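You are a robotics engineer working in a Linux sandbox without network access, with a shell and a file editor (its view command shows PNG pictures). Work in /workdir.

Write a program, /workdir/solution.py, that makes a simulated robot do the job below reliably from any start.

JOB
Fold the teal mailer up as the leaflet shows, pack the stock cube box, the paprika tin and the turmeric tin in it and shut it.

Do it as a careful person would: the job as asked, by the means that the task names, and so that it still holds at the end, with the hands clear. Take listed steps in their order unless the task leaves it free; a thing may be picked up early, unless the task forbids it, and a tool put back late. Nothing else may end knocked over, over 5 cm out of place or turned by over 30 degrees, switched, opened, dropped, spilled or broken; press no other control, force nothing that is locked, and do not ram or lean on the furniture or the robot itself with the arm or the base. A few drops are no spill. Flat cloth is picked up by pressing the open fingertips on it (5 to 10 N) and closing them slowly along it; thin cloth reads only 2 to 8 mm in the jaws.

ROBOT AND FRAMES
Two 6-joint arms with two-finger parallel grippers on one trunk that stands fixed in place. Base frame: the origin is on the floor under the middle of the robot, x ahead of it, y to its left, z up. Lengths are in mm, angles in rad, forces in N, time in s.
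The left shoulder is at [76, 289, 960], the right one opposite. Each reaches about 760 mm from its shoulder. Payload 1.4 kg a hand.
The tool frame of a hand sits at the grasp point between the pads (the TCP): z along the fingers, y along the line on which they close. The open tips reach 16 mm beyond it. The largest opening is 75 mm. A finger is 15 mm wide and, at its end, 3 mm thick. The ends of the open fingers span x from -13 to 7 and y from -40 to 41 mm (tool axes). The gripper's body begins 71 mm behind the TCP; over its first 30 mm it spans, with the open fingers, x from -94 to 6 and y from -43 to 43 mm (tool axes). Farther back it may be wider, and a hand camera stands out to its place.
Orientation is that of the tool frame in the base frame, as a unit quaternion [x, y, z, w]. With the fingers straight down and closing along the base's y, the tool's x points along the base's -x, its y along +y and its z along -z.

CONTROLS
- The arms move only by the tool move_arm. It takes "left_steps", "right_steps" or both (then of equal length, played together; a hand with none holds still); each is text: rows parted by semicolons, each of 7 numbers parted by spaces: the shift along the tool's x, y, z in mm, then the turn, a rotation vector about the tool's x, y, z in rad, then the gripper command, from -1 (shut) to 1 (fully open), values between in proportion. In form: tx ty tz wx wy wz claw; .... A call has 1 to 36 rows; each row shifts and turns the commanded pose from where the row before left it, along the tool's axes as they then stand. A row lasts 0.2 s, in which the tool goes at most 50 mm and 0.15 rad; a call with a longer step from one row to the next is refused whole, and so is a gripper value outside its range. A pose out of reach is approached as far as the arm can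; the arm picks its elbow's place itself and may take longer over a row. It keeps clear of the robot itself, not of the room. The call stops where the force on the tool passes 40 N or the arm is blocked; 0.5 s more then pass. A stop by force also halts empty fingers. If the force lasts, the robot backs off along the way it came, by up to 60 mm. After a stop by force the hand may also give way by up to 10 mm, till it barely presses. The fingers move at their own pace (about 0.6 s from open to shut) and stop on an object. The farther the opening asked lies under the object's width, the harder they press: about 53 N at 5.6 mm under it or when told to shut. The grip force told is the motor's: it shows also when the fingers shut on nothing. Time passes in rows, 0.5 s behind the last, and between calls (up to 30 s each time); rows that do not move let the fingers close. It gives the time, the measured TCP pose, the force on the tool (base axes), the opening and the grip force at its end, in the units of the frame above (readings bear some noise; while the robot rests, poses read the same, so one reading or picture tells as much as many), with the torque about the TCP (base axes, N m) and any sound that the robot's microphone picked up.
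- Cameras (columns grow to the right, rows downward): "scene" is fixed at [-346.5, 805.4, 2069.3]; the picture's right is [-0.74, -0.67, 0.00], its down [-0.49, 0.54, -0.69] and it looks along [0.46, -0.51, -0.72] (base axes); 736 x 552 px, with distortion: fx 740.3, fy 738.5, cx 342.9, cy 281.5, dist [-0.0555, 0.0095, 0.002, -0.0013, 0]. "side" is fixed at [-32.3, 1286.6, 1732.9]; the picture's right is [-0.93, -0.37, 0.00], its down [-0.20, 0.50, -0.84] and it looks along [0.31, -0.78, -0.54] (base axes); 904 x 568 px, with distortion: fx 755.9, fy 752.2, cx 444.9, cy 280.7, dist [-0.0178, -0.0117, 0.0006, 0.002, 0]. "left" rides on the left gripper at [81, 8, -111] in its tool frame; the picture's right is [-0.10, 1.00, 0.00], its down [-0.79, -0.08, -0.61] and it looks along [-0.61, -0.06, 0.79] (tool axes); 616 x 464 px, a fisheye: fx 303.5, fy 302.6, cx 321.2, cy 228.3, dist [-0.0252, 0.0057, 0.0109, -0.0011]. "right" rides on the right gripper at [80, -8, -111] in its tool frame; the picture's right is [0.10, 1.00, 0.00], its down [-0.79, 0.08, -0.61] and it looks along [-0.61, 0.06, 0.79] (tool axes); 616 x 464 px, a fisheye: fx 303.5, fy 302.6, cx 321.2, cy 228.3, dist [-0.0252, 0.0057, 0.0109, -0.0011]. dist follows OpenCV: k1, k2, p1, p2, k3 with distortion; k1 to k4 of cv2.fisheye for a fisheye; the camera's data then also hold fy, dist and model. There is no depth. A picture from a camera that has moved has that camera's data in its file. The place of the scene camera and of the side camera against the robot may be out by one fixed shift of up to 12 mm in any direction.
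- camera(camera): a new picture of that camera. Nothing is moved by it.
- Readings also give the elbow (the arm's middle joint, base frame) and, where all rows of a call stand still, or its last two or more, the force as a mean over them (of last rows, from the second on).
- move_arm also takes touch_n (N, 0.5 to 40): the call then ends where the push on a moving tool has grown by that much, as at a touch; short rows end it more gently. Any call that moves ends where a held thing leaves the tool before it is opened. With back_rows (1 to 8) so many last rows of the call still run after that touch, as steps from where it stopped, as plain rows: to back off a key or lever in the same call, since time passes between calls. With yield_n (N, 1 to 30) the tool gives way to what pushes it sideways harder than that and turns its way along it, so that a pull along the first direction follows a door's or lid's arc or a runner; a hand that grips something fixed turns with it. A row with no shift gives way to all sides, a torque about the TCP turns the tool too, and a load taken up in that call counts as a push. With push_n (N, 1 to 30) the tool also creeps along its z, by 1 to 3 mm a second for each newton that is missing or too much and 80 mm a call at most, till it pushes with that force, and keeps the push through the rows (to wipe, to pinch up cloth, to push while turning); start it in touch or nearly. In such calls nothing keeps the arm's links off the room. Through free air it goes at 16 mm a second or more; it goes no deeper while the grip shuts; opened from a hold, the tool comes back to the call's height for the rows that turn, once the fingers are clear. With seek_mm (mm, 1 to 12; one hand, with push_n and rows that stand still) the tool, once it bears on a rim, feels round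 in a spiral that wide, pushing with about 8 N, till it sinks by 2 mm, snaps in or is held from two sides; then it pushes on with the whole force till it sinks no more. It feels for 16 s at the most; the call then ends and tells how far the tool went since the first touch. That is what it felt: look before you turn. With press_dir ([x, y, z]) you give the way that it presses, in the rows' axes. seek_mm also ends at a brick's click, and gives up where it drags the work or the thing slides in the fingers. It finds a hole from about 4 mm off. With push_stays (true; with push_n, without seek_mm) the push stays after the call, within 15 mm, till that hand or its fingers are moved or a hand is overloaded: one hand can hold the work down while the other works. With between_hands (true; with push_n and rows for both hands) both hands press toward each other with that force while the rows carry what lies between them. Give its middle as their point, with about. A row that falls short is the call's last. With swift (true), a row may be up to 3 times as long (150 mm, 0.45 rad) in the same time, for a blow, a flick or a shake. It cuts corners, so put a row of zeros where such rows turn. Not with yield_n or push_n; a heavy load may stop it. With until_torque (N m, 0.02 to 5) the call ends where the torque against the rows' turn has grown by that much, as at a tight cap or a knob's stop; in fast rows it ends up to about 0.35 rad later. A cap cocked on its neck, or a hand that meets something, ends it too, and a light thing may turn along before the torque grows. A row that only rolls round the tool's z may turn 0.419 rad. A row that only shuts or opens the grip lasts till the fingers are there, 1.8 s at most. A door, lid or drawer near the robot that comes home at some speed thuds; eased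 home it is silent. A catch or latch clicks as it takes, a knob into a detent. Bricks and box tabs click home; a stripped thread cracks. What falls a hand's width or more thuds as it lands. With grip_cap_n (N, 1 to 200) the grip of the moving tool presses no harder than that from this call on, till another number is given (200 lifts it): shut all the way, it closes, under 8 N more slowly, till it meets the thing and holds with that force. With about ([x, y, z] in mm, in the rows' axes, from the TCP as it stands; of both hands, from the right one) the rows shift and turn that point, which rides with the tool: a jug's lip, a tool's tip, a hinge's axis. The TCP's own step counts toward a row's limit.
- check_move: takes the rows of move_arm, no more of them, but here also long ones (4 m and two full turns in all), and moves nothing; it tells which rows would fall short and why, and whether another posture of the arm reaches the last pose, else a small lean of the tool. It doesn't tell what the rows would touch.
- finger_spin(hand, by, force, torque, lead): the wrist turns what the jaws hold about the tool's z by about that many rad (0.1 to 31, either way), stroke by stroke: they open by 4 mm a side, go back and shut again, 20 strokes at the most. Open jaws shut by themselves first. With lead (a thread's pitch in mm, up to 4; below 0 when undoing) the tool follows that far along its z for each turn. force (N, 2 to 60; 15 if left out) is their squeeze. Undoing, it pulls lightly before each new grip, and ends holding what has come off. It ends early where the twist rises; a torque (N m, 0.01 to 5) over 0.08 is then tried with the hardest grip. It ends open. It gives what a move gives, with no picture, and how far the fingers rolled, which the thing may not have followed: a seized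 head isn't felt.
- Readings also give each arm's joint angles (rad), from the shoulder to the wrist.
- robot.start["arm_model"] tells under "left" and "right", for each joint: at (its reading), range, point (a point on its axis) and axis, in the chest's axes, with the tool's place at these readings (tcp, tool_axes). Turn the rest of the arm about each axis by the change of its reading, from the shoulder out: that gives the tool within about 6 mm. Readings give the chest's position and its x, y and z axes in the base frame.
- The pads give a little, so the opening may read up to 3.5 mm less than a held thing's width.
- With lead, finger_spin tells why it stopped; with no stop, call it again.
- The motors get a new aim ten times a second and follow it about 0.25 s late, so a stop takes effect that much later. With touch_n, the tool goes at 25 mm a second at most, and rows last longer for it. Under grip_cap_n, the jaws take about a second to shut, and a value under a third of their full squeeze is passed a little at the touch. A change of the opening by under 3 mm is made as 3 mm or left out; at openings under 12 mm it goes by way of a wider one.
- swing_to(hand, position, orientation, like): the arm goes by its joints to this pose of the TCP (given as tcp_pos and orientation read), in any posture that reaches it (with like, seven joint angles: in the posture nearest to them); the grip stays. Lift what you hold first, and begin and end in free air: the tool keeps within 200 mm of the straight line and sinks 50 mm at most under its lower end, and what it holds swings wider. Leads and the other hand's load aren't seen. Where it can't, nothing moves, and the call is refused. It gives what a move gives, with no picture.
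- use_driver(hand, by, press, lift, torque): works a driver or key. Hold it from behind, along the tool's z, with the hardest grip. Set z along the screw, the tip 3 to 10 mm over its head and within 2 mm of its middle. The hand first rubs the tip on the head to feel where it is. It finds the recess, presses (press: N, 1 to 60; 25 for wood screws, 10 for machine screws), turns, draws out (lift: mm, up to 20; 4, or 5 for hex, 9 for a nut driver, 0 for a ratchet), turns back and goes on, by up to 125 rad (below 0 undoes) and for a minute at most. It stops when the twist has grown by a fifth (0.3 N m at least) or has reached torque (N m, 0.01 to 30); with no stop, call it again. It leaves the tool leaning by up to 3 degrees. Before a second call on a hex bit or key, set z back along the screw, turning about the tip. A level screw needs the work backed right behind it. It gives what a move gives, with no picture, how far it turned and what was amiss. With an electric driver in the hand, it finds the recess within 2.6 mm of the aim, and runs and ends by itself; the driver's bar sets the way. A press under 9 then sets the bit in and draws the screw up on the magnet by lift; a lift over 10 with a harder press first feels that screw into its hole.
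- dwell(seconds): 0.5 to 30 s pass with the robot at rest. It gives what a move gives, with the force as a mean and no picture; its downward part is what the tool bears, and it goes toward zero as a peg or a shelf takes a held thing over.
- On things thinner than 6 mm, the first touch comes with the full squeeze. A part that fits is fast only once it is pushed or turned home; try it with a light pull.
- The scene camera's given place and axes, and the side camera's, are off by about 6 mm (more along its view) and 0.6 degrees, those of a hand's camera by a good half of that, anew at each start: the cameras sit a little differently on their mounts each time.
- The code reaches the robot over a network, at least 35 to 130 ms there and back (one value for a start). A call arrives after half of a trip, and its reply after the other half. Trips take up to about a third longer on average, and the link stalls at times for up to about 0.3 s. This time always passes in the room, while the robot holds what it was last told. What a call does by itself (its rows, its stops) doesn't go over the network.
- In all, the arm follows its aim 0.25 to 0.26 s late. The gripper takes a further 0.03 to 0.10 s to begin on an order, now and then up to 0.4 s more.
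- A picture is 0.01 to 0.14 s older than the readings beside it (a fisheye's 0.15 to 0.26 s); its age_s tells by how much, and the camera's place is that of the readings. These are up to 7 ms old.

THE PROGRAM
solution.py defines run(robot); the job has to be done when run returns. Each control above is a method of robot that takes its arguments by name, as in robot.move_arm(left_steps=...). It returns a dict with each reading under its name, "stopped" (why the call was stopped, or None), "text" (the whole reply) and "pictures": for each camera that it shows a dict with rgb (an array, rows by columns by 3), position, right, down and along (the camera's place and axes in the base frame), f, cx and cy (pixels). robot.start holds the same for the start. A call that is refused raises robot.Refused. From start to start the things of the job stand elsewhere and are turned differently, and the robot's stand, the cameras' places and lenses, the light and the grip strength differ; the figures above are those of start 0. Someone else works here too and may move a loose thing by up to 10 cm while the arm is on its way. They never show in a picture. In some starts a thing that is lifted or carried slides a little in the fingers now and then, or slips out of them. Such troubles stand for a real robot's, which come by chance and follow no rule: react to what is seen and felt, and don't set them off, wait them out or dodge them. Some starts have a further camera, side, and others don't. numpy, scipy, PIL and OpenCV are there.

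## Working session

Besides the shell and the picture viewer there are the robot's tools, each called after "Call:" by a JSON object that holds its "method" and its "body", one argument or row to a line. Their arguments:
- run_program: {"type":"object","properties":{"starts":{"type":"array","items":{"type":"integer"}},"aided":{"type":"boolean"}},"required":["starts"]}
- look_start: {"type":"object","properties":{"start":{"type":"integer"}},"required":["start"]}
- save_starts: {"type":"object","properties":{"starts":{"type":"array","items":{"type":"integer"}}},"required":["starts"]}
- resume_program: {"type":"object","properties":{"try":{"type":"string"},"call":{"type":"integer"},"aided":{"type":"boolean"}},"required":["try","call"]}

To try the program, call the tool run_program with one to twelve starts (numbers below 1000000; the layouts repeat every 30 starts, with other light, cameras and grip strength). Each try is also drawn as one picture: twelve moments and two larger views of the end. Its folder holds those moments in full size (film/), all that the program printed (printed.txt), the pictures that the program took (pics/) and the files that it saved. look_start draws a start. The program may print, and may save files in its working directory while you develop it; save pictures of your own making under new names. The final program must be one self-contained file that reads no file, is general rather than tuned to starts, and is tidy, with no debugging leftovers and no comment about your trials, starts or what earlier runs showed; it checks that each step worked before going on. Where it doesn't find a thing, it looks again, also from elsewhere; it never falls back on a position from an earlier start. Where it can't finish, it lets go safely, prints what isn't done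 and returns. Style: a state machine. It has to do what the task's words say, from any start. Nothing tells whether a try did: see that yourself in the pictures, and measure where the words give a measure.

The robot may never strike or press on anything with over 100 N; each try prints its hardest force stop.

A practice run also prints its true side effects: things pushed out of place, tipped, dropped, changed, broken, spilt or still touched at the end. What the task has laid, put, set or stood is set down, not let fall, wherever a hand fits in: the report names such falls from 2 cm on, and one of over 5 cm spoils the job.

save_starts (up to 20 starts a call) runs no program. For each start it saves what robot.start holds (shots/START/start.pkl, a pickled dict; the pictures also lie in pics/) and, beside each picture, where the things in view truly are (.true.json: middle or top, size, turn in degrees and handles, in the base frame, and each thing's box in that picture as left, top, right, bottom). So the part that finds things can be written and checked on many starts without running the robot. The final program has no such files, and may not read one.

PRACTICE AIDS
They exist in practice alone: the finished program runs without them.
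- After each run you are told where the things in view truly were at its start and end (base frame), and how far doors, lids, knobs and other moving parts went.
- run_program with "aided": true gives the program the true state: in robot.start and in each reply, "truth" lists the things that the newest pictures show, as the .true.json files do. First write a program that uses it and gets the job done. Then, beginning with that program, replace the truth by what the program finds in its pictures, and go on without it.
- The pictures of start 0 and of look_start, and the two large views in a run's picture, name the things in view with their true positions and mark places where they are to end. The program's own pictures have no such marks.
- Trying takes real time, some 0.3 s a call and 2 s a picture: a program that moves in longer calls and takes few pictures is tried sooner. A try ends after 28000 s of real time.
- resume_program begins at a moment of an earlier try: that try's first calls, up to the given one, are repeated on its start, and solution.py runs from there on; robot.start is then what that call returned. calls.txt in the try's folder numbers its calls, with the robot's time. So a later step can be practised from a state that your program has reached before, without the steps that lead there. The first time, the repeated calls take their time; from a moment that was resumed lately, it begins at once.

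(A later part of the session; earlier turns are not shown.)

```bash
cd /workdir; cat src/i_goods.py src/j_pack.py src/m_job.py src/n_run.py src/z_dev.py x_dev.py
```

```text
# ---------------------------------------------------------------- seeing the goods

BOX = 'stock cube box'
GOODS = {BOX: Thing(pose(), (18, 34, 10)), 'paprika tin': Thing(pose(), (0, 0, 10), 22), 'turmeric tin': Thing(pose(), (0, 0, 10), 22)}
BOARD = Thing(pose(), (135, 60, 6))


def coloured_part(name):
    """Corners of what has a thing's own colour: the whole box, the lid of a tin."""
    if name == BOX:
        return np.array(block((-18, 18), (-34, 34), (-10, 10)), float)
    return np.array([(22 * cosd(angle), 22 * sind(angle), z) for angle in range(0, 360, 12) for z in (-2, 10)])


def without_print(image, size):
    return cv2.morphologyEx(image, cv2.MORPH_CLOSE, cv2.getStructuringElement(cv2.MORPH_ELLIPSE, (int(size) | 1,) * 2))


def find_good(views, name, allowed, support):
    """The pose of a thing somewhere on the allowed part of the map, or None. support gives the height of what lies under a point."""
    tint = without_print(np.max([view.overhead(view.tints[name], TABLE + 26) for view in views], 0), 7)
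    score, found = (cv2.blur(tint, (9, 9)) - 0.7 * cv2.blur(tint, (27, 27))) * allowed, [(0.0, None)]
    while score.max() > 0.15 and len(found) < 5 and found[-1][0] < 0.8:
        spot = MAP.reshape(-1, 2)[score.argmax()]
        found.append(fit_good(views, name, vec(*spot, support(spot) + 10)))
        score = score * (np.linalg.norm(MAP - spot, axis=2) > 40)
    share, T = max(found, key=lambda fit: fit[0])
    return T if share > 0.55 else None


def fit_good(views, name, middle):
    """Fit a thing's outline to pictures. Gives the share of it that shows in the best of them, and the thing's pose."""
    corners, scales = coloured_part(name), [view.focal[0] / np.linalg.norm(middle - view.pose[:3, 3]) for view in views]
    tints = [without_print(view.tints[name], 26 * scale) for view, scale in zip(views, scales)]

    def placed(x):
        return pose(rz(x[3]), middle + x[:3])

    def edges(view, tint, scale, T, mm):
        points, along = rim(corners[ConvexHull(view.project(carry(T, corners))).vertices], 4.0)
        points = points + 2 * along
        pixels, normals = across(view, carry(T, points), along @ T[:3, :3].T, view.pose)
        normals *= np.sign(((view.project(T[:3, 3]) - pixels) * normals).sum(1))[:, None]
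        where, height, _, _ = find_steps(tint, pixels, normals, max(2.0, mm * scale))
        seen = pixels + (where[:, None] - 0.8 * (name == BOX)) * normals
        good = (height > 0.25) & (sample(view.hidden, seen - 3 * normals, 1.0) < 0.5)
        return lambda x: np.where(good, ((view.project(carry(placed(x), points)) - seen) * normals).sum(1), 9 * mm) / max(1.2, 1.5 * scale)

    def refined(start):
        x = start
        for mm in (14, 7, 3, 2):
            offsets = [edges(*each, placed(x), mm) for each in zip(views, tints, scales)]
            x = least_squares(lambda x: np.concatenate([off(x) for off in offsets] + [(x - start) / (20, 20, 0.5, 40)]), x,
                              loss='cauchy', f_scale=mm / 3).x
        return max((np.abs(off(x)) < 1.2).mean() for off in offsets), placed(x)
    return max((refined(vec(0, 0, 0, yaw)) for yaw in (range(-75, 90, 30) if name == BOX else (0,))), key=lambda fit: fit[0])


# ---------------------------------------------------------------- packing

PADS = vec(-3, 0, 8)


def heading_of(v):
    return np.degrees(np.arctan2(v[1], v[0]))


def leaning(heading, lean):
    """A hand that closes level and points down and along a heading."""
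    return rz(heading) @ ry(-lean) @ DOWN


class Packer(Folds):

    def __init__(self, body):
        super().__init__(body)
        self.goods, self.taken_at = self.room.goods, None

    def packed(self, name):
        thing, frame = self.goods[name], inverse(self.mailer.frame)
        u, v, w = np.abs(carry(frame @ thing.T, coloured_part(name))).max(0)
        return u < 58 and v < 82 and w < 50

    def packing(self, name, slot, flip):
        """A thing is taken across its width and set down at a slot of the floor, leaning about as it did when it was taken."""
        thing, hand = self.goods[name], 'right'
        middle, width, length = thing.T[:3, 3], 2 * (thing.half[1] + thing.radius), thing.half[0] + thing.radius
        radial, wide = heading_of(middle - self.body[hand].chain.shoulder), min(75.0, width + 24)
        square = (heading_of(thing.T[:3, 0]) - radial + 90) % 180 - 90

        def build(m, p):
            heading = radial + (square - 180 * flip * np.sign(square) if name == BOX else p['heading'])
            pick = pose(leaning(heading, p['lean']), middle) @ pose(p=-PADS)
            pick = shifted(pick, max(0, middle[2] - 7 - lowest(pick, width)) * UP)
            held, lean, u, v = carry(inverse(pick), middle), p['lean'] + p['tip'], slot[0] + p['u'], slot[1] + p['v']

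            def over(u, w, lean):
                return pose(leaning(m.place[2] + p['turn'], lean), m.spot('floor', u, v, w)) @ pose(p=-held)
            put = over(u, 3 + 10 * cosd(p['tip']) + length * abs(sind(p['tip'])), lean)
            put = shifted(put, max(0, TABLE + 4 - lowest(put, width)) * UP)
            high, loose = max(lean, p['high lean']), min(75.0, width + 10)
            steps = [Step(shifted(pick, 40 * UP), width=wide), Step(pick, width=wide), Step(shifted(pick, 70 * UP), width=width),
                     *(Step(T, width=width) for T in (over(-65, 100, high), over(-18, 78, high), shifted(put, m.way(-4, 0, 24)))),
                     Step(put, width=loose), Step(shifted(drawn_back(put, 40), 6 * UP), width=loose), Step(over(-65, 100, high), width=loose)]
            return [(m, {hand: step}) for step in steps]
        free = {'lean': (46 if name == BOX else 33, 10), 'tip': (0, 7), 'high lean': (46, 10), 'u': (0, 2), 'v': (0, 1), 'turn': (0, 4 if name == BOX else 10)}
        return build, free if name == BOX else {**free, 'heading': (0, 25)}

    def pack(self, name):
        hand, arm, thing = 'right', self.body['right'], self.goods[name]
        others = [other for key, other in self.goods.items() if key != name]
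        self.room.in_hand, self.room.far = name, max(self.room.far, thing.T[0, 3] + 70)
        slots = [(30, 0), (30, 25), (30, -25), (-18, 0)] if name == BOX else [(-16, 29), (-16, -29), (-16, 0), (28, 29), (28, -29)]
        slots = [slot for slot in slots if all(other.gap(carry(self.mailer.frame @ pose(p=(*slot, 13)), rim(coloured_part(name)[::2] * LEVEL, 8)[0])).min() > 1 for other in others)]
        if not slots:
            raise Trouble(f'there is no room in the mailer for the {name}')
        ways = [self.packing(name, slots[0], flip) for flip in (0, 1)] if name == BOX else [self.packing(name, slot, 0) for slot in slots[:2]]
        hover, pick, lifted, *way_in, put, clear, away = steps = [steps[hand] for _, steps in self.plan(ways)]
        self.room.in_hand = None
        self.make_room(hand, steps)
        self.arrive({hand: hover})
        self.grasp(name, hover, pick)
        self.go({hand: Step(shifted(arm.meant, 70 * UP))}, speed=90)
        self.still_holds(name)
        self.room.in_hand = name
        self.haul(way_in[0].T)
        self.still_holds(name)
        self.confirm()
        self.go({hand: [step.T for step in way_in[1:]]}, speed=70)
        self.set_down(put.T)
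        self.goods[name] = thing.at(put.T @ inverse(pick.T) @ thing.T)
        self.go({hand: [clear, away]}, speed=70)

    def haul(self, goal):
        self.go({'right': self.room.route('right', goal, self.body['right'].width, self.mailer, 30.0)}, speed=150, spin=0.5, by_joints=True)

    def set_down(self, T):
        arm = self.body['right']
        self.go({'right': [Step(shifted(T, 3 * UP), speed=40), Step(T, -3 * UP, speed=15)]})
        self.note(f'put h{arm.now[2, 3] - T[2, 3]:.1f} w{arm.width:.1f}')
        self.taken_at = None
        self.go({'right': [Step(arm.now, width=min(75.0, arm.width + more)) for more in (5, 5, 11, 11)]})

    def put_back(self):
        """Return a thing that is still in the fingers to where it was taken."""
        T, self.taken_at = self.taken_at, None
        if T is not None and self.body['right'].width > 15:
            self.haul(shifted(T, 70 * UP))
            self.set_down(T)

    def grasp(self, name, hover, pick):
        """Look at the thing from just above, line the fingers up with it, come down and shut them."""
        hand, arm, planned = 'right', self.body['right'], self.goods[name].T
        for _ in range(5):
            seen = self.sight_good(name)
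            twist = (heading_of(seen[:3, 0]) - heading_of(planned[:3, 0]) + 90) % 180 - 90 if name == BOX else 0.0
            shift = (seen[:3, 3] - planned[:3, 3]) * LEVEL
            if np.linalg.norm(shift) > 18 or abs(twist) > 12:
                raise Moved(f'the {name} has moved')
            change = pose(p=shift) @ about(planned, UP, twist)
            off = carry(inverse(change @ hover.T), carry(arm.now, PADS)) - PADS
            self.note(f'aim {off}')
            if abs(off[1]) < (0.9 if name == BOX else 3) and np.linalg.norm(off) < 5:
                break
            self.go({hand: [Step(change @ hover.T)] * 2}, speed=30)
        T = change @ pick.T
        self.go({hand: [Step(shifted(T, 22 * UP), speed=60), Step(T), Step(T)]}, speed=30)
        self.note(f'down {carry(inverse(T), arm.now[:3, 3])}')
        if arm.now[2, 3] > T[2, 3] + 7:
            raise Trouble(f'a finger has landed on the {name}')
        self.go({hand: [Step(T, width=0.0)] * 6}, grip_cap_n=GRIP)
        self.taken_at = T
        self.note(f'shut w{arm.width:.1f}')
        self.still_holds(name)

    def still_holds(self, name):
        if self.body['right'].width < 15:
            raise Trouble(f'the {name} is not in the fingers')


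# ---------------------------------------------------------------- the job

class State(Enum):
    SURVEY, INSPECT, WORK, SHIFT, RECOVER, GIVE_UP, END = range(7)


class Job(Looker):
    """A state machine: look, do the leaflet's first step that is not done yet, and look again."""

    def __init__(self, robot):
        super().__init__(Body(robot))
        self.tries, self.shifts, self.mishaps = Counter(), Counter(), 0
        self.step, self.action = 'find the mailer and the goods', None
        self.better_place = self.trouble = None

    def leaflet(self):
        """The steps that are still to do, in their order."""
        a = self.mailer.angles

        def short(name, step, angle):
            return a[name] < angle - 3 * self.tries[step]
        if all(angle < 45 for name, angle in a.items() if 'ear' in name):
            if a['back'] < 12 and a['left wing'] < 10:
                yield 'lift the left wing', self.pinch_wing
            if a['back'] < 48:
                yield 'raise the back wall', self.raise_back
            if short('back', 'set the back wall', 90 if a['front'] < 45 else 79):
                yield 'set the back wall', self.press_back
            if a['front'] < 16:
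                yield 'crease the front wall', partial(self.kink, 'front', 65)
            if short('front', 'set the front wall', 91):
                yield 'set the front wall', self.press_front
        for hand, end in product(SIDE, ('back', 'front')):
            if hand not in self.latched and a[f'{hand} outer'] < 45 and short(f'{hand} {end} ear', f'turn the {hand} {end} ear in', 76):
                yield f'turn the {hand} {end} ear in', partial(self.turn_ear, hand, end)
        for hand in ('right', 'left'):
            if hand not in self.latched:
                if a[f'{hand} wing'] > 8:
                    yield f'flatten the {hand} wing', partial(self.twist, [hand], f'{hand} wing', -22)
                if a[f'{hand} outer'] < 6:
                    yield f'crease the {hand} side', partial(self.kink, f'{hand} outer', 27)
                yield f'roll the {hand} side in', partial(self.roll_side, hand)
        if not self.tries['tuck the flap in']:
            if a['flap'] < 50:
                yield 'fold the flap', partial(self.twist, list(SIDE), 'flap', 118, -30)
            for hand in ('right', 'left'):
                if short(f'{hand} wing', f'fold the {hand} wing', 94):
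                    yield f'fold the {hand} wing', partial(self.crimp_wing, hand)
            for name in sorted(GOODS, key=lambda name: np.linalg.norm(self.goods[name].T[:3, 3] - self.body['right'].chain.shoulder)):
                if not self.packed(name):
                    yield f'pack the {name}', partial(self.pack, name)
        if a['lid'] < 64:
            yield 'tuck the flap in', self.tuck
        if a['lid'] < 86:
            yield 'press the lid shut', self.press_lid

    def on_survey(self):
        self.survey()
        return State.INSPECT

    def on_inspect(self):
        unseen = self.inspect()
        for name in unseen:
            if self.step == f'pack the {name}':
                self.search_goods([name])
        self.step, self.action = next(self.leaflet(), (None, None))
        return State.END if self.step is None else State.WORK if self.tries[self.step] < 5 else State.GIVE_UP

    def on_work(self):
        self.may_move = self.shifts[self.step] < 2 + self.tries[self.step]
        self.tries[self.step] += 1
        try:
            self.action()
        except Misplaced as misplaced:
            self.tries[self.step] -= 1
            self.better_place = misplaced.args[0]
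            return State.SHIFT
        return State.INSPECT

    def on_shift(self):
        self.shifts[self.step] += 1
        if self.mailer.angles['back'] > 70:
            self.carry_to(self.better_place)
            return State.INSPECT
        self.drag_to(self.better_place)
        flat = max(self.mailer.angles.values()) < 5
        return State.SURVEY if flat and np.linalg.norm((self.mailer.place - self.surveyed.place)[:2]) > 90 else State.INSPECT

    def on_recover(self):
        self.mishaps += 1
        if self.mishaps > 25:
            return State.GIVE_UP
        if self.mailer is not None:
            self.put_back()
            self.back_off('other arm' in str(self.trouble))
        return State.INSPECT if self.room.board else State.SURVEY

    def on_give_up(self):
        with suppress(Trouble):
            self.park()
        print(f'Not done: {self.step}, and all that follows it. Last trouble: {self.trouble or "the step had no effect"}.')
        return State.END

    def run(self, state=State.SURVEY):
        while state is not State.END:
            try:
                state = getattr(self, 'on_' + state.name.lower())()
            except (Trouble, self.body.robot.Refused) as trouble:
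                self.note(f'TROUBLE {trouble}')
                self.trouble, state = trouble, State.RECOVER


def run(robot):
    Job(robot).run()


# ---- development aids
import pickle, os, sys
np.set_printoptions(precision=1, suppress=True, linewidth=200)
SHORT={'front wall':'F','back wall':'B','left front ear':'eLF','right front ear':'eRF','left back ear':'eLB','right back ear':'eRB','left outer wall':'oL','right outer wall':'oR','left wall top':'tL','right wall top':'tR','left inner wall':'iL','right inner wall':'iR','lid':'lid','left lid wing':'wL','right lid wing':'wR','tuck flap':'flap'}
def truth(r):
    return {t['name'].replace('teal mailer ',''):t for t in r.get('truth') or []}
LAST={}
def tline(r):
    T=truth(r);m=T.get('teal mailer');s=''
    if m: s=f"M({m['centre'][0]:.0f},{m['centre'][1]:.0f},{m['centre'][2]:.0f},{m['yaw']+90:.0f},t{m['tilt']})"
    return s+' '+' '.join(f"{k}={T[n]['now']:.1f}" for n,k in SHORT.items() if n in T and abs(T[n]['now'])>=1.5)
class Counted:
    def __init__(s,robot,n=0): s._r=robot;s.n=n;s.start=robot.start;s.Refused=robot.Refused;s.last=robot.start
    def __getattr__(s,k):
        f=getattr(s._r,k)
        def g(**a):
            s.n+=1;s.last=f(**a)
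            if 'out of reach' in s.last['text']: print('SHORT',[l for l in s.last['text'].split(chr(10)) if 'out of reach' in l])
            LAST.update({n:t['now'] for n,t in truth(s.last).items() if 'now' in t});return s.last
        return g
TN={'front':'front wall','back':'back wall','lid':'lid','flap':'tuck flap'}
for h_ in SIDE: TN.update({f'{h_} front ear':f'{h_} front ear',f'{h_} back ear':f'{h_} back ear',f'{h_} outer':f'{h_} outer wall',f'{h_} top':f'{h_} wall top',f'{h_} inner':f'{h_} inner wall',f'{h_} wing':f'{h_} lid wing'})
def true_mailer(r,m):
    T=truth(r);A=dict(m.angles)
    for n,t in TN.items():
        if t in T: A[n]=T[t]['now']
        elif t in LAST: A[n]=LAST[t]
    if 'teal mailer' not in T: return Mailer(m.place,A)
    c=T['teal mailer'];pl=vec(*c['centre'][:2],(c['yaw']+180)%180-90);z=Mailer((0,0,0),A);P=[(0,0)];Q=[c['centre'][:2]]
    for n,t in TN.items():
        if t in T and n not in('lid','flap') and 'wing' not in n and all(TN[q] in T for q in TN if q in (PANELS[n][0],)):
            o=PANELS[n][1][:3,3].copy()
            if 'ear' in n: o[0]=np.sign(o[0])*89
            P.append(carry(z.fold(n),o)[:2]);Q.append(T[t]['pivot'][:2])
    P,Q=np.array(P),np.array(Q)
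    x=least_squares(lambda x:np.r_[(P@rz(x[2])[:2,:2].T+x[:2]-Q).ravel(),x[2]-pl[2]],pl,loss='soft_l1').x
    return Mailer(x,A)
def mline(m): return f'({m.place[0]:.1f},{m.place[1]:.1f},{m.place[2]:.1f}) '+' '.join(f"{SHORT[TN[n]]}={a:.0f}" for n,a in m.angles.items() if abs(a)>.5)
def draw(moments,out,body=None):
    from PIL import Image,ImageDraw
    views=[np.array([[0,-1,0],[-1,0,0],[0,0,1.]]),np.array([[0,-1,0],[0,0,-1],[-1,0,0.]]),np.array([[-1,0,0],[0,0,-1],[0,1,0.]])]
    S=.62;W,H=400,290;im=Image.new('RGB',(W*3,H*len(moments)),'white');d=ImageDraw.Draw(im)
    for i,(m,steps) in enumerate(moments):
        for j,V in enumerate(views):
            c=m.frame[:3,3]+(0,0,130 if j else 0);f=lambda P:((np.asarray(P)-c)@V.T)*S+(W*j+W/2,H*i+H/2+(30 if j else 0),0);polys=[]
            for n,(_,_,o) in PANELS.items(): polys.append((f(carry(m.fold(n),np.c_[o,o[:,0]*0+1.5])),(90,200,190)))
            for h,s in steps.items():
                col=(255,150,150) if h=='left' else (150,150,255);F=FINGER+(0,s.width/2,0)
                for X in(F,F*(1,-1,1),PALM,CAMERA):
                    P=f(carry(s.T,X));polys.append((P[ConvexHull(P[:,:2],qhull_options='QJ').vertices],col))
                ch=Chain(SIDE[h]);B=f(balls(ch,ch.solve(s.T)[None],np.array([s.width]))[0])
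                for p,r in zip(B[-11:],RADII[-11:]*S): d.ellipse([p[0]-r,p[1]-r,p[0]+r,p[1]+r],outline=col)
            for P,col in sorted(polys,key=lambda t:t[0][:,2].mean()): d.polygon([tuple(p[:2]) for p in P],fill=col,outline='black')
    im.save(out)
import re,time,gzip
def pack_view(v):
    d={k:getattr(v,k) for k in('focal','centre','dist','fisheye','pose','name')};d['png']=cv2.imencode('.png',v.rgb)[1];d['hidden']=cv2.imencode('.png',np.uint8(v.hidden))[1];return d
class Dev(Job):
    aided=True;stop_at=None;record=True
    def __init__(s,robot):
        Job.__init__(s,robot);s.aided=bool(robot.start.get('truth'));s.log=open('log.txt','a',1);s.old={};s.n=0;s.t0=time.time();s.seen=[]
    def note(s,tag):
        t=tline(s.body.robot.last).split();old=s.old;new={}
        for w in t:
            k=w.split('=')[0] if '=' in w else 'M';new[k]=w if k=='M' else f"{k}={float(w.split('=')[1]):.0f}"
        s.old={**old,**new};line=' '.join([tag,*[v for k,v in new.items() if old.get(k)!=v],*s.body.sounds])
        print(' ',re.sub(r' +',' ',re.sub(r'(\d)\.( |\])',r'\1\2',line)).replace('[ ','[').replace('-0 ','0 ').replace(',741,',',').replace(',t0)',')'),file=s.log);s.body.sounds.clear()
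    def view(s,c):
        v=Job.view(s,c);s.seen.append(s.body.robot.last.get('truth'));s.seen=s.seen[-4:];return v
    def true_state(s,n):
        T={}
        for t in s.seen[-n:]: T.update({x['name']:x for x in t or []})
        return true_mailer({'truth':list(T.values())},s.mailer),T
    gauge=np.eye(4);limit=2200
    def gauged(s,m):
        F=s.gauge@m.frame;return Mailer((*F[:2,3],heading_of(F[:3,0])),m.angles)
    def search_goods(s,names):
        if s.room.board is None: s.regauge()
        Job.search_goods(s,names)
    def regauge(s):
        if s.aided: s.gauge=s.mailer.frame@inverse(s.true_state(2)[0].frame)
    def survey(s):
        first=s.room.board is None;Job.survey(s)
        if not first: s.regauge()
    def keep(s,views,kind,m=None):
        t,T=s.true_state(len(views));t=s.gauged(t) if 'teal mailer' in T else t
        if s.record: pickle.dump(dict(views=[pack_view(v) for v in views],kind=kind,step=s.step,guess=(s.mailer.place,s.mailer.angles),seen=(s.last_seen.place,s.last_seen.angles),true=(t.place,t.angles),T=T,gauge=s.gauge,latched=set(s.latched),goods={k:v.T for k,v in s.goods.items()}),open(f'rec_{s.body.robot.n:04d}.pkl','wb'))
        return t
    def judge(s,views):
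        t=s.keep(views,'inspect');m=Job.judge(s,views);x,y=state_of(m),state_of(t);e=x-y
        s.note('SEEN '+mline(m)+(f' ERR({e[0]:.0f},{e[1]:.0f},{e[2]:.0f}) '+' '.join(f"{SHORT[TN[n]]}:{a:.0f}/{b:.0f}" for n,a,b in zip(NAMES[1:],x[3:],y[3:]) if abs(a-b)>4) if s.aided else ''))
        return m
    def compare(s,views):
        try: Job.compare(s,views)
        except Moved: s.keep(views,'confirm');raise
    def on_recover(s):
        r=Job.on_recover(s);return State.GIVE_UP if s.mishaps>7 else r
    def on_inspect(s):
        r=Job.on_inspect(s);s.save(f'{s.body.robot.n:04d}')
        print(f'== {s.step} [{s.body.robot.n}] t{s.body.reading.get("time_s",0):.0f} real{time.time()-s.t0:.0f}',file=s.log)
        return State.END if s.tries[s.step]>=4 or s.body.reading['time_s']>s.limit or s.stop_at and s.step and re.search(s.stop_at,s.step) else r
    KEEP='gauge fixed goods board taken_at tries shifts mishaps latched unrolled step'.split()
    def save(s,name):
        pickle.dump(dict(n=s.body.robot.n,arms={h:{k:v for k,v in a.__dict__.items() if k!='chain'} for h,a in s.body.arms.items()},place=s.mailer.place,angles=s.mailer.angles,
            room=(s.room.edge,s.room.far),last=dict(LAST),keep={k:getattr(s,k) for k in s.KEEP if k not in('goods','board')},goods={k:v.T for k,v in s.goods.items()},board=s.room.board.T),open(f'ck_{name}.pkl','wb'))
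    def report(s):
        print(dict((k,v) for k,v in s.tries.items() if v>1),'shifts',sum(s.shifts.values()),'mishaps',s.mishaps,'end at',s.step,mline(s.mailer) if s.mailer else '')
def resume(robot,path,cls=None):
    d=pickle.load(open('/workdir/runs/'+path,'rb'));robot=Counted(robot,d['n'])
    if 'left_tcp_pos' not in robot.start: robot.start=robot.dwell(seconds=0.5)
    robot.start.setdefault('pictures',{});j=(cls or Dev)(robot);j.__dict__.update(d['keep']);LAST.update(d['last'])
    for h in SIDE: j.body[h].__dict__.update(d['arms'][h])
    j.mailer=j.last_seen=j.surveyed=Mailer(d['place'],d['angles']);j.room.edge,j.room.far=d['room'];j.goods.update({k:GOODS[k].at(T) for k,T in d['goods'].items()});j.room.board=BOARD.at(d['board'])
    return j
```

```bash
cd /workdir; cat src/k_judge.py
```

```text
# ---------------------------------------------------------------- seeing the mailer

NAMES = list(PANELS)
PARENTS = [NAMES.index(panel[0] or 'floor') for panel in PANELS.values()]
HINGES = np.array([panel[1] for panel in PANELS.values()])
LINEAGE = np.eye(len(NAMES), dtype=bool)
for child, parent in enumerate(PARENTS):
    LINEAGE[child] |= LINEAGE[parent]


def panel_map():
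    """Which panel covers each square millimetre of the flat blank, with a narrow margin round it."""
    image = np.zeros((512, 512), np.uint8)
    for k, (_, _, outline) in enumerate(PANELS.values()):
        cv2.fillPoly(image, [np.int32(np.round(outline[:, ::-1] + (256, 160)))], k + 1)
    return np.where(image > 0, image, cv2.dilate(image, None)).astype(int) - 1


PANEL_MAP = panel_map()


def panel_at(u, v):
    return PANEL_MAP[np.clip(u + 160.5, 0, 511).astype(int), np.clip(v + 256.5, 0, 511).astype(int)]


def panel_edges(spacing=6.0):
    """Points round all panels: their panel, place and direction, and the crease that they lie on (0 on a cut edge)."""
    found = []
    for k, (_, _, outline) in enumerate(PANELS.values()):
        for a, b in zip(outline, np.roll(outline, -1, 0)):
            count, along = round(np.linalg.norm(b - a) / spacing), unit(b - a)
            for point in a + (np.arange(count)[:, None] + 0.5) / max(count, 1) * (b - a):
                beyond = panel_at(*(point + 2.2 * vec(-along[1], along[0])))
                crease = k if beyond == PARENTS[k] != k else beyond if beyond > 0 and PARENTS[beyond] == k else 0
                if 'top' not in NAMES[k]:
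                    found.append((k, (*point, 1.5), (*along, 0), crease))
    return [np.array(column) for column in zip(*found)]


EDGE_PANEL, EDGE_POINT, EDGE_ALONG, EDGE_CREASE = panel_edges()
RIMS = [np.insert(rim(outline, 50)[0], 2, 1.5, 1) for _, _, outline in PANELS.values()]
CHAINS = [{'back': 9, 'lid': 12}, {'lid': 9, 'flap': 18}] + [{f'{hand} outer': 12, f'{hand} top': 27, f'{hand} inner': 30} for hand in SIDE]
SCANNED = {'front': (-5, 125), 'back': (-5, 125), 'lid': (-40, 95), 'flap': (-20, 125), 'ear': (-60, 125),
           'outer': (0, 91), 'top': (0, 100), 'inner': (0, 110), 'wing': (-30, 130)}


def state_of(mailer):
    """The mailer as one row of numbers: x, y, yaw, and then the angles of all panels but the floor."""
    return np.r_[mailer.place, [mailer.angles[name] for name in NAMES[1:]]]


def mailer_of(state):
    return Mailer(state[:3], dict(zip(NAMES, (0.0, *state[3:]))))


def panel_poses(states):
    """For a stack of states the poses that take each panel from the flat blank to the room."""
    turns = np.tile(np.eye(4), (len(states), len(NAMES), 1, 1))
    turns[..., :3, :3] = Rotation.from_rotvec(np.radians(states[:, 2:, None] * np.where(
        np.arange(len(NAMES))[:, None], (0, -1, 0), (0, 0, 1))).reshape(-1, 3)).as_matrix().reshape(turns[..., :3, :3].shape)
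    poses = HINGES @ turns @ np.linalg.inv(HINGES)
    poses[:, 0, :3, 3] = np.c_[states[:, :2], np.full(len(states), TABLE)]
    for k in range(1, len(NAMES)):
        poses[:, k] = poses[:, PARENTS[k]] @ poses[:, k]
    return poses


class Sighting:
    """The edges of the mailer's panels as one camera would see them, for a stack of states."""

    def __init__(self, view, camera, states, poses, chosen=slice(None)):
        self.view, self.panel = view, EDGE_PANEL[chosen]
        back = np.linalg.inv(poses)
        eye = back[..., :3, :3] @ camera[:3, 3] + back[..., :3, 3]
        R, ray = poses[:, self.panel, :3], eye[:, self.panel] - EDGE_POINT[chosen]
        face, crease = np.sign(ray[..., 2]), EDGE_CREASE[chosen]
        self.points = np.einsum('hnij,nj->hni', R[..., :3], EDGE_POINT[chosen]) + R[..., 3] + 1.5 * face[..., None] * R[..., 2]
        self.pixels = view.project(self.points, camera)
        tangent = view.project(self.points + np.einsum('hnij,nj->hni', R[..., :3], EDGE_ALONG[chosen]), camera) - self.pixels
        length = np.linalg.norm(tangent, axis=-1) + 1e-9
        self.normals = tangent[..., ::-1] * (1, -1) * (face / length)[..., None]
        local = carry(back, self.points[:, None]) - (0, 0, 1.5)
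        depth = local[..., 2] / (local[..., 2] - eye[..., None, 2] + 1.5)
        behind = (depth > 0) & (depth < 1) & (np.abs(local[..., 2]) > 0.6)
        behind &= panel_at(*(local[..., k] + depth * (eye[..., None, k] - local[..., k]) for k in (0, 1))) == np.arange(len(NAMES))[:, None]
        sharp = (crease == 0) | (states[:, 2 + crease] * face < -35)
        slant = np.abs(ray[..., 2]) / np.linalg.norm(ray, axis=-1)
        self.weights = np.minimum(length, 0.8) * np.clip(10 * slant - 0.7, 0, 1) * (sharp & ~behind.any(1))

    def evidence(self, offsets, gap):
        """At offsets along the outward normals: how much like the border of a teal face the picture is, whether it is teal inside, and whether it is in plain view."""
        spots = np.float32(self.pixels[..., None, :] + np.r_[offsets - gap, offsets + gap][:, None] * self.normals[..., None, :])
        values = np.concatenate([cv2.remap(self.view.features, part, None, cv2.INTER_LINEAR) for part in spots.reshape(len(spots), -1, 2 * len(offsets), 2)])
        inside, outside = np.split(np.moveaxis(values.reshape(*spots.shape[:-1], 3), -1, 0), 2, -1)
        strength = np.hypot(np.maximum(0, inside[0] - outside[0]), inside[1] - outside[1])
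        return strength, np.clip(10 * inside[0] - 2, 0, 1), np.minimum(inside[2], outside[2]) > 0.5

    def support(self, doubt=0.4):
        strength, teal, plain = self.evidence(np.arange(-1.5, 1.6, 0.75), 1.5)
        best = (teal * strength).max(-1) / 0.13
        return self.weights * plain.all(-1) * (best ** 2 / (1 + best ** 2) - doubt - 0.6 * (1 - teal.max(-1)))

    def offsets(self, reach):
        """How far outward the nearest clear edge lies from each point, and how sure it is."""
        steps = np.linspace(-reach, reach, 8 + int(3 * reach) | 1)
        strength, teal, plain = (part[0] for part in self.evidence(steps, 1.25))
        strength = strength * (0.25 + 0.75 * teal)
        peak = (strength > np.roll(strength, 1, 1)) & (strength >= np.roll(strength, -1, 1)) & (np.abs(steps) < reach) & plain
        sure = peak * teal * strength ** 2 / (0.15 ** 2 + strength ** 2) * np.exp(-(steps / reach) ** 2)
        return steps[sure.argmax(1)], sure.max(1) * self.weights[0]


class Fit:
    """The mailer's state fitted to some pictures, beginning with an expected one. Each picture's camera may be a little off."""

    def __init__(self, views, expected, fixed=()):
        self.views, self.expected, self.state = views, state_of(expected), state_of(expected)
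        self.free = [name for name in NAMES[1:] if name not in fixed]
        self.slips = np.zeros((len(views), 6))

    @property
    def middle(self):
        return vec(*self.state[:2], TABLE)

    def cameras(self):
        middle = pose(p=self.middle)
        return [(view, middle @ inverse(nudge(slip)) @ inverse(middle) @ view.pose) for view, slip in zip(self.views, self.slips)]

    def sightings(self, states, chosen=slice(None)):
        poses = panel_poses(states)
        return [Sighting(view, camera, states, poses, chosen) for view, camera in self.cameras()]

    def coverage(self, states, moving=LINEAGE[:, 0]):
        """For a stack of states that differ in some panels: how much more teal than not their silhouettes cover."""
        poses, total = panel_poses(states), np.zeros(len(states))
        for view, camera in self.cameras():
            rims = [np.int32(8 * view.project(carry(poses[:, k], points), camera)) for k, points in enumerate(RIMS)]
            still = np.zeros(view.votes.shape, np.uint8)
            for k in np.flatnonzero(~moving):
                cv2.fillPoly(still, rims[k][:1], 1, shift=4)
            for n in range(len(states)):
                mask = still.copy()
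                for k in np.flatnonzero(moving):
                    cv2.fillPoly(mask, rims[k][n:n + 1], 1, shift=4)
                total[n] += cv2.mean(view.votes, mask)[0] * cv2.countNonZero(mask)
        return total / 15

    def score(self, states, moving=LINEAGE[:, 0]):
        edges = sum(each.support(0.55).sum(1) for each in self.sightings(states, np.flatnonzero(moving[EDGE_PANEL])))
        return edges + self.coverage(states, moving)

    def worth(self):
        return self.score(self.state[None])[0]

    def share(self):
        """The evidence for the state's edges as a share of the most that there could be."""
        seen = self.sightings(self.state[None])
        most = sum(0.6 * (each.weights * each.evidence(np.zeros(1), 3)[2][..., 0]).sum() for each in seen)
        return sum(each.support().sum() for each in seen) / (most + 1)

    def slide(self):
        """Search for the place at which the silhouette fits best."""
        rng = np.random.default_rng(0)
        for scale in (50, 30, 18, 11, 7, 4, 2):
            states = np.tile(self.state, (25, 1))
            states[1:, :3] += scale * rng.normal(size=(24, 3)) * (1, 1, 0.35)
            self.state = states[self.coverage(states).argmax()]

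    def scan(self, steps):
        """Try all angles of some creases, each in its own steps. Gives by how much they have changed."""
        creases = np.array([NAMES.index(name) for name in steps])
        before = self.state[2 + creases]
        angles = np.array([before, *product(*(np.arange(*SCANNED[name.split()[-1]], step) for name, step in steps.items()))])
        states = np.tile(self.state, (len(angles), 1))
        states[:, 2 + creases] = angles
        surprise = np.log1p(((angles - self.expected[2 + creases]) / 6) ** 2).sum(1)
        self.state = states[np.argmax(self.score(states, LINEAGE[:, creases].any(1)) - surprise)]
        return np.abs(self.state[2 + creases] - before).max()

    def polish(self, reaches, give=8.0):
        """Draw the model's edges on to the nearest ones in the pictures."""
        size = len(self.state)
        loose = np.r_[100, 100, 30, np.where(np.isin(NAMES[1:], self.free), give, 0) + 0.01,
                      np.concatenate([(1.5, 1.5, 1, 0.006, 0.006, 0.004) if view.fisheye else (2, 2, 2, 0.015, 0.015, 0.006) for view in self.views])]
        start = np.r_[self.state, np.zeros(self.slips.size)]
        for reach in reaches:
            hinges, rows, sides = panel_poses(self.state[None])[0] @ HINGES, [], []
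            axes = np.radians(np.r_[[UP], -hinges[1:, :3, 1]])
            for k, seen in enumerate(self.sightings(self.state[None])):
                offset, sure = seen.offsets(reach)
                used = sure > 0.02
                points, normals = seen.points[0, used], seen.normals[0, used]
                slope = ((seen.view.project(points + np.eye(3)[:, None]) - seen.view.project(points)) * normals).sum(-1).T
                J = np.zeros((len(points), len(loose)))
                J[:, :2] = slope[:, :2]
                J[:, 2:size] = (np.cross(axes, points[:, None] - hinges[:, :3, 3]) * slope[:, None]).sum(-1) * LINEAGE[seen.panel[used]]
                J[:, size + 6 * k:size + 6 * k + 6] = np.c_[slope, np.cross(points - self.middle, slope)]
                rows.append(J)
                sides.append((offset[used], sure[used]))
            J, (offset, sure), step = np.vstack(rows), np.hstack(sides), np.zeros(len(loose))
            now = np.r_[self.state, self.slips.ravel()]
            for scale in (reach, reach / 2, reach / 3, reach / 3):
                weighed = J.T * sure / (1 + ((offset - J @ step) / scale) ** 2) / (0.5 * reach) ** 2
                step = np.linalg.solve(weighed @ J + np.diag(loose ** -2.0), weighed @ offset + (start - now) / loose ** 2)
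            self.state, self.slips = (now + step)[:size], (now + step)[size:].reshape(-1, 6)
            self.state[3:] = np.clip(self.state[3:], *np.transpose([SCANNED[name.split()[-1]] for name in NAMES[1:]]))

    def settle(self, widely=False):
        for steps in CHAINS * widely:
            if set(steps) <= set(self.free):
                self.scan(steps)
        self.polish((10, 6, 4))
        for _ in range(3):
            changes = [self.scan({name: 2 if name in ('back', 'lid') else 3}) for name in self.free]
            self.polish((4, 3))
            if max(changes) < 8:
                break
        return self


def recognised(views, guesses, known):
    """The fit that some pictures bear out best. The search begins with the likeliest of some guesses, and widens."""
    fits = [Fit(views, guess, known) for guess in guesses * 2]
    for fit in fits[len(guesses):]:
        fit.slide()
    for fit in fits:
        fit.polish((12, 8, 5, 3), 0.0)
    found = []
    for fit in sorted(fits, key=Fit.worth, reverse=True):
        found += [copy(fit).settle(), copy(fit).settle(True)]
        if max(found, key=Fit.worth).share() > 0.55:
            break
    return max(found, key=Fit.worth)
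```

```bash
cd /workdir; cat src/l_look.py; cat x_dev.py e.py e2.py r2.py mk.sh lg.sh; cat /tmp/sq.py; cat /tmp/sq1.txt /tmp/sq2.txt
```

```text
# ---------------------------------------------------------------- looking

def lookout(hand, target, heading, elevation, distance):
    """The step in which a hand's camera has a target in plain view above the fingertips."""
    camera = target - distance * rz(heading) @ vec(cosd(elevation), 0, -sind(elevation))
    return Step(pose(leaning(heading, 76 - elevation), camera) @ pose(p=-MOUNTS[hand][:3, 3]), width=75.0)


def share_in_view(camera, place):
    """How much of the flat blank's outline a hand's camera would see above the fingers."""
    x, y, z = carry(inverse(camera) @ frame_of(place), outline_points()[0]).T
    return np.mean((np.abs(np.arctan2(x, z)) < 0.9) & (np.abs(np.arctan2(y, z) + 0.2) < 0.55))


class Looker(Packer):
    """Finds the mailer and the goods, and keeps track of them."""

    def __init__(self, body):
        super().__init__(body)
        self.fixed = {name: None for name in ('scene', 'side') if name in body.robot.start['pictures']}
        self.last_seen = self.surveyed = None

    def view(self, camera):
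        view = self.body.look(camera)
        if self.fixed.get(camera) is not None:
            view.pose = self.fixed[camera]
        for hand, arm in self.body.arms.items():
            centres = carry(arm.stand(arm.errors), balls(arm.chain, (arm.q + arm.errors[:6])[None], np.array([arm.width]))[0])
            if hand != camera:
                view.hide(centres, RADII + 6)
            else:
                finger = np.vstack([FINGERTIP, FINGER_SKIN]) + (0, arm.width / 2, 0)
                for part in (finger, finger * (1, -1, 1), PALM * (1, 1.7, 1)):
                    view.hide_solid(carry(arm.now, part))
        if camera in self.fixed:
            view.hide_solid(block((0, TRUNK_FRONT), (-400, 400), (TRUNK_HIGH - 40, TRUNK_HIGH)))
        if self.taken_at is not None:
            view.hide(self.body['right'].now[None, :3, 3], [48])
        return view

    def park(self):
        for hand in SIDE if self.mailer else ():
            if self.body[hand].now[2, 3] < TABLE + 68:
                self.rest(hand)
        self.go({hand: [Step(pose(DOWN, (270, 400 * s, 950)), width=75.0)] for hand, s in SIDE.items()}, speed=200, by_joints=True)

    def locate_blank(self):
        """The blank's rough place from the fixed cameras, or else from the hands' cameras."""
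        views = [self.view(name) for name in self.fixed]
        place, share = find_blank(views)
        for hand, s in SIDE.items():
            if share < 1.12:
                self.go({hand: lookout(hand, vec(460, 100 * s, TABLE), -35 * s, 55, 450)}, speed=200, by_joints=True)
                views.append(self.view(hand))
                self.park()
                place, share = find_blank(views)
        if share < 0.8:
            raise Trouble('the flat mailer is nowhere to be seen')
        return place, views

    def study_blank(self, hand, place):
        """Pictures of the blank from many attitudes of a hand, each with the camera's pose over the blank. They also show the camera's mount."""
        arm, s, rng, middle = self.body[hand], SIDE[hand], np.random.default_rng(1), vec(*place[:2], TABLE)
        near = middle + (arm.chain.shoulder - middle) * LEVEL * max(0, 1 - 560 / np.linalg.norm((middle - arm.chain.shoulder) * LEVEL))
        poses = [lookout(hand, middle + 60 * UP, heading * s, 55, 400).T for heading in (-60, -35)]
        poses += [pose(leaning(rng.uniform(-70, 70) + 10 - 20 * s, rng.uniform(-15, 40)) @ rx(rng.uniform(-25, 25)),
                       near + rng.uniform((-60, -120, 70), (90, 120, 130))) for _ in range(400)]
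        poses = [T for T in poses if share_in_view(T @ arm.mount, place) > 0.4]
        poses = [T for T in poses if leeway(arm.joints_for(T)) > 0.12][:10]
        shots, mounts = [], []
        while poses:
            T = poses.pop(np.argmin([np.abs(arm.joints_for(T) - arm.q).max() for T in poses]))
            self.go({hand: [T, T]}, speed=200, spin=0.7, by_joints=True)
            view = self.view(hand)
            seen = find_blank([view], place[2] + np.arange(-9, 10, 3))[0]
            camera, weight, count = camera_over_blank(view, inverse(frame_of(seen)) @ view.pose)
            shots += [(view, camera, weight)] * (count > 60)
            mounts.append(find_mount(view, MOUNTS[hand]))
        mounts = [mount for mount in mounts if mount is not None]
        if len(shots) < 6 or not mounts:
            raise Trouble(f'the {hand} camera sees too little of the mailer')
        arm.mount = MOUNTS[hand] @ nudge(np.median(mounts, 0))
        self.park()
        return shots

    def survey(self):
        """The flat blank is the ruler by which both arms and all cameras are set right."""
        self.park()
        place, _ = self.locate_blank()
        shots = self.study_blank('left', place) + self.study_blank('right', place)
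        after, views = self.locate_blank()
        if np.linalg.norm(after - place) > 9:
            raise Moved('the mailer has moved')
        place, misfit = calibrate(self.body, shots, place)
        self.note(f'calibrated {place} {np.round(misfit).astype(int)}')
        for view in views[:len(self.fixed)]:
            camera, _, count = camera_over_blank(view, inverse(frame_of(find_blank([view], [place[2]])[0])) @ view.pose)
            if count > 120:
                self.fixed[view.name] = frame_of(place) @ camera
        self.mailer = self.last_seen = self.surveyed = Mailer(place)
        if self.room.board is None:
            self.room.edge, self.room.far = self.mailer.cloud[:, 0].min() + 10, max(self.mailer.cloud[:, 0].max() + 10, 650)
            self.search_goods(GOODS)
            self.room.board = BOARD.at(pose(self.goods[BOX].T[:3, :3], self.goods['paprika tin'].T[:3, 3] - 16 * UP))

    def support(self, spot):
        """The height of what lies under a point of the map."""
        point = vec(*spot, TABLE + 6)
        return TABLE + (3 if self.mailer.holds(point) else 12 if not self.room.board or self.room.board.gap(point) < 0 else 0)

    def trusted(self):
        return [self.view(name) for name, camera in self.fixed.items() if camera is not None]

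    def track_good(self, name, views):
        """Find a thing where it was, or else anywhere in reach. Tells whether it was seen."""
        share, T = fit_good(views, name, self.goods[name].T[:3, 3]) if name in self.goods else (0, None)
        if share < 0.5:
            reach = np.linalg.norm(MAP - self.body['right'].chain.shoulder[:2], axis=2) < 760
            T = find_good(views, name, reach & (MAP[..., 0] > self.room.edge - 60), self.support)
        if T is not None:
            self.goods[name] = GOODS[name].at(T)
        return T is not None

    def search_goods(self, names):
        """Look for things with the right hand's camera from one place after another till all are found."""
        names, shoulder = list(names), self.body['right'].chain.shoulder
        targets = [self.goods[name].T[:3, 3] for name in names if name in self.goods][:1]
        for target in targets + [vec(x, y, TABLE) for x, y in ((480, -200), (420, 40), (420, -380), (600, -60))]:
            if names:
                step = lookout('right', target, heading_of(target - shoulder), 58, 360)
                try:
                    self.make_room('right', [step])
                    self.travel('right', step.T, step.width)
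                except Blocked:
                    continue
                views = [self.view('right')] + self.trusted()
                names = [name for name in names if not self.track_good(name, views)]
        if names:
            raise Trouble(f'the {names[0]} is nowhere to be seen')

    def sight_good(self, name):
        if not self.track_good(name, [self.view('right')]):
            raise Moved(f'the {name} is not under the hand')
        return self.goods[name].T

    def inspect(self):
        """Look at the mailer with both hands from its front corners, and at the goods."""
        m, self.room.in_hand = self.mailer, None
        target = m.spot('floor', 25, 0, 25 + 55 * sind(m.angles['back']) * cosd(m.angles['lid']))

        def build(p):
            return [(m, {hand: lookout(hand, target, 0.5 * m.place[2] - s * p[hand], p['elevation'], p['distance']) for hand, s in SIDE.items()})]
        free = {'left': (48, 10), 'right': (48, 10), 'elevation': (54, 4), 'distance': (400, 30)}
        self.arrive(build(self.room.best(build, free)[2])[0][1])
        views = [self.view(hand) for hand in SIDE] + self.trusted()
        self.perceive(views)
        return [name for name in GOODS if not self.track_good(name, views)]

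    def judge(self, views):
        """The mailer as the pictures show it. It is looked for as it should be after the last step, and as it was before."""
        known = {name: self.mailer.angles[name] for hand in self.latched for name in NAMES if re.match(f'{hand} (top|inner|.*ear)', name)}
        known.update({f'{hand} {part}': 0.0 for hand in self.unrolled for part in ('top', 'inner')})
        fit = recognised(views, [self.mailer.bent(known), self.mailer.bent({**self.last_seen.angles, **known})], known)
        self.note(f'judged {fit.share():.2f}')
        if fit.share() < 0.35:
            raise Trouble('the mailer is not to be made out')
        return mailer_of(fit.state)

    def perceive(self, views):
        """Take in the mailer as it is seen. What lies in it has moved with it."""
        self.mailer = self.judge(views)
        motion = self.mailer.frame @ inverse(self.last_seen.frame)
        self.goods.update({name: thing.at(motion @ thing.T) for name, thing in self.goods.items() if self.last_seen.holds(thing.T[:3, 3])})
        self.latched = {hand for hand in self.latched if self.mailer.angles[f'{hand} outer'] > 70}
        self.last_seen = self.mailer

    def confirm(self):
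        """Make sure that the mailer still lies where the hands have come for it."""
        self.compare([self.view(hand) for hand in SIDE] + self.trusted()[:1])

    def compare(self, views):
        fit = Fit(views, self.mailer, NAMES)
        fit.polish((10, 6, 4, 3))
        self.note(f'confirmed {fit.share():.2f} {(fit.state - fit.expected)[:3]}')
        if fit.share() < 0.25 or np.linalg.norm((fit.state - fit.expected)[:3] * (1, 1, 1.5)) > 6:
            raise Moved('the mailer has moved')
import re,time,gzip
def pack_view(v):
    d={k:getattr(v,k) for k in('focal','centre','dist','fisheye','pose','name')};d['png']=cv2.imencode('.png',v.rgb)[1];d['hidden']=cv2.imencode('.png',np.uint8(v.hidden))[1];return d
class Dev(Job):
    aided=True;stop_at=None;record=True
    def __init__(s,robot):
        Job.__init__(s,robot);s.aided=bool(robot.start.get('truth'));s.log=open('log.txt','a',1);s.old={};s.n=0;s.t0=time.time();s.seen=[]
    def note(s,tag):
        t=tline(s.body.robot.last).split();old=s.old;new={}
        for w in t:
            k=w.split('=')[0] if '=' in w else 'M';new[k]=w if k=='M' else f"{k}={float(w.split('=')[1]):.0f}"
        s.old={**old,**new};line=' '.join([tag,*[v for k,v in new.items() if old.get(k)!=v],*s.body.sounds])
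        print(' ',re.sub(r' +',' ',re.sub(r'(\d)\.( |\])',r'\1\2',line)).replace('[ ','[').replace('-0 ','0 ').replace(',741,',',').replace(',t0)',')'),file=s.log);s.body.sounds.clear()
    def view(s,c):
        v=Job.view(s,c);s.seen.append(s.body.robot.last.get('truth'));s.seen=s.seen[-4:];return v
    def true_state(s,n):
        T={}
        for t in s.seen[-n:]: T.update({x['name']:x for x in t or []})
        return true_mailer({'truth':list(T.values())},s.mailer),T
    gauge=np.eye(4);limit=2200
    def gauged(s,m):
        F=s.gauge@m.frame;return Mailer((*F[:2,3],heading_of(F[:3,0])),m.angles)
    def search_goods(s,names):
        if s.room.board is None: s.regauge()
        Job.search_goods(s,names)
    def regauge(s):
        if s.aided: s.gauge=s.mailer.frame@inverse(s.true_state(2)[0].frame)
    def survey(s):
        first=s.room.board is None;Job.survey(s)
        if not first: s.regauge()
    def keep(s,views,kind,m=None):
        t,T=s.true_state(len(views));t=s.gauged(t) if 'teal mailer' in T else t
        if s.record: pickle.dump(dict(views=[pack_view(v) for v in views],kind=kind,step=s.step,guess=(s.mailer.place,s.mailer.angles),seen=(s.last_seen.place,s.last_seen.angles),true=(t.place,t.angles),T=T,gauge=s.gauge,latched=set(s.latched),goods={k:v.T for k,v in s.goods.items()}),open(f'rec_{s.body.robot.n:04d}.pkl','wb'))
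        return t
    def judge(s,views):
        t=s.keep(views,'inspect');m=Job.judge(s,views);x,y=state_of(m),state_of(t);e=x-y
        s.note('SEEN '+mline(m)+(f' ERR({e[0]:.0f},{e[1]:.0f},{e[2]:.0f}) '+' '.join(f"{SHORT[TN[n]]}:{a:.0f}/{b:.0f}" for n,a,b in zip(NAMES[1:],x[3:],y[3:]) if abs(a-b)>4) if s.aided else ''))
        return m
    def compare(s,views):
        try: Job.compare(s,views)
        except Moved: s.keep(views,'confirm');raise
    def on_recover(s):
        r=Job.on_recover(s);return State.GIVE_UP if s.mishaps>7 else r
    def on_inspect(s):
        r=Job.on_inspect(s);s.save(f'{s.body.robot.n:04d}')
        print(f'== {s.step} [{s.body.robot.n}] t{s.body.reading.get("time_s",0):.0f} real{time.time()-s.t0:.0f}',file=s.log)
        return State.END if s.tries[s.step]>=4 or s.body.reading['time_s']>s.limit or s.stop_at and s.step and re.search(s.stop_at,s.step) else r
    KEEP='gauge fixed goods board taken_at tries shifts mishaps latched unrolled step'.split()
    def save(s,name):
        pickle.dump(dict(n=s.body.robot.n,arms={h:{k:v for k,v in a.__dict__.items() if k!='chain'} for h,a in s.body.arms.items()},place=s.mailer.place,angles=s.mailer.angles,
            room=(s.room.edge,s.room.far),last=dict(LAST),keep={k:getattr(s,k) for k in s.KEEP if k not in('goods','board')},goods={k:v.T for k,v in s.goods.items()},board=s.room.board.T),open(f'ck_{name}.pkl','wb'))
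    def report(s):
        print(dict((k,v) for k,v in s.tries.items() if v>1),'shifts',sum(s.shifts.values()),'mishaps',s.mishaps,'end at',s.step,mline(s.mailer) if s.mailer else '')
def resume(robot,path,cls=None):
    d=pickle.load(open('/workdir/runs/'+path,'rb'));robot=Counted(robot,d['n'])
    if 'left_tcp_pos' not in robot.start: robot.start=robot.dwell(seconds=0.5)
    robot.start.setdefault('pictures',{});j=(cls or Dev)(robot);j.__dict__.update(d['keep']);LAST.update(d['last'])
    for h in SIDE: j.body[h].__dict__.update(d['arms'][h])
    j.mailer=j.last_seen=j.surveyed=Mailer(d['place'],d['angles']);j.room.edge,j.room.far=d['room'];j.goods.update({k:GOODS[k].at(T) for k,T in d['goods'].items()});j.room.board=BOARD.at(d['board'])
    return j
def run(robot):
    j=Dev(Counted(robot))
    try: j.run()
    except Exception:
        import traceback;print(traceback.format_exc()[-900:])
    j.report()
def run(robot):
    j=Dev(Counted(robot))
    j.stop_at="turn"
    try: j.run()
    except Exception:
        import traceback;print(traceback.format_exc()[-900:])
    j.report()
def run(robot):
    j=resume(robot,'088_start52/ck_0312.pkl');j.aided=True
    j.step,j.action=next(j.leaflet());j.stop_at='turn';j.run(State.WORK)
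#!/bin/bash
# mk.sh exp.py : experiment program = library + aids + experiment
cat src/[a-y]_*.py src/z_dev.py "$@" > solution.py
#!/bin/bash
# lg.sh run : brief log
grep -E "^==|TROUBLE|plan |calib|judged 0.[0-6]|after [2-9]|ERR\(.*\) .*:" runs/$1/log.txt | awk '/^==/{printf "\n%s |",$0;next} /plan there/{printf " there %s %s (%s %s %s)",$3,$4,$(NF-2),$(NF-1),$NF;next} /plan/{printf " %s %s",$2,$3;next} /ERR/{sub(/.*ERR/,"ERR");gsub(/ [A-Za-z]*=[-0-9]*| M\(.*\)/,"")} {printf " %s",$0}' | sed 's/ real[0-9]*//; s/== //; s/ the / /' | cut -c1-230; echo
exec(open('/workdir/off.py').read())
for s in sys.argv[1:]: sequence(int(s))
```

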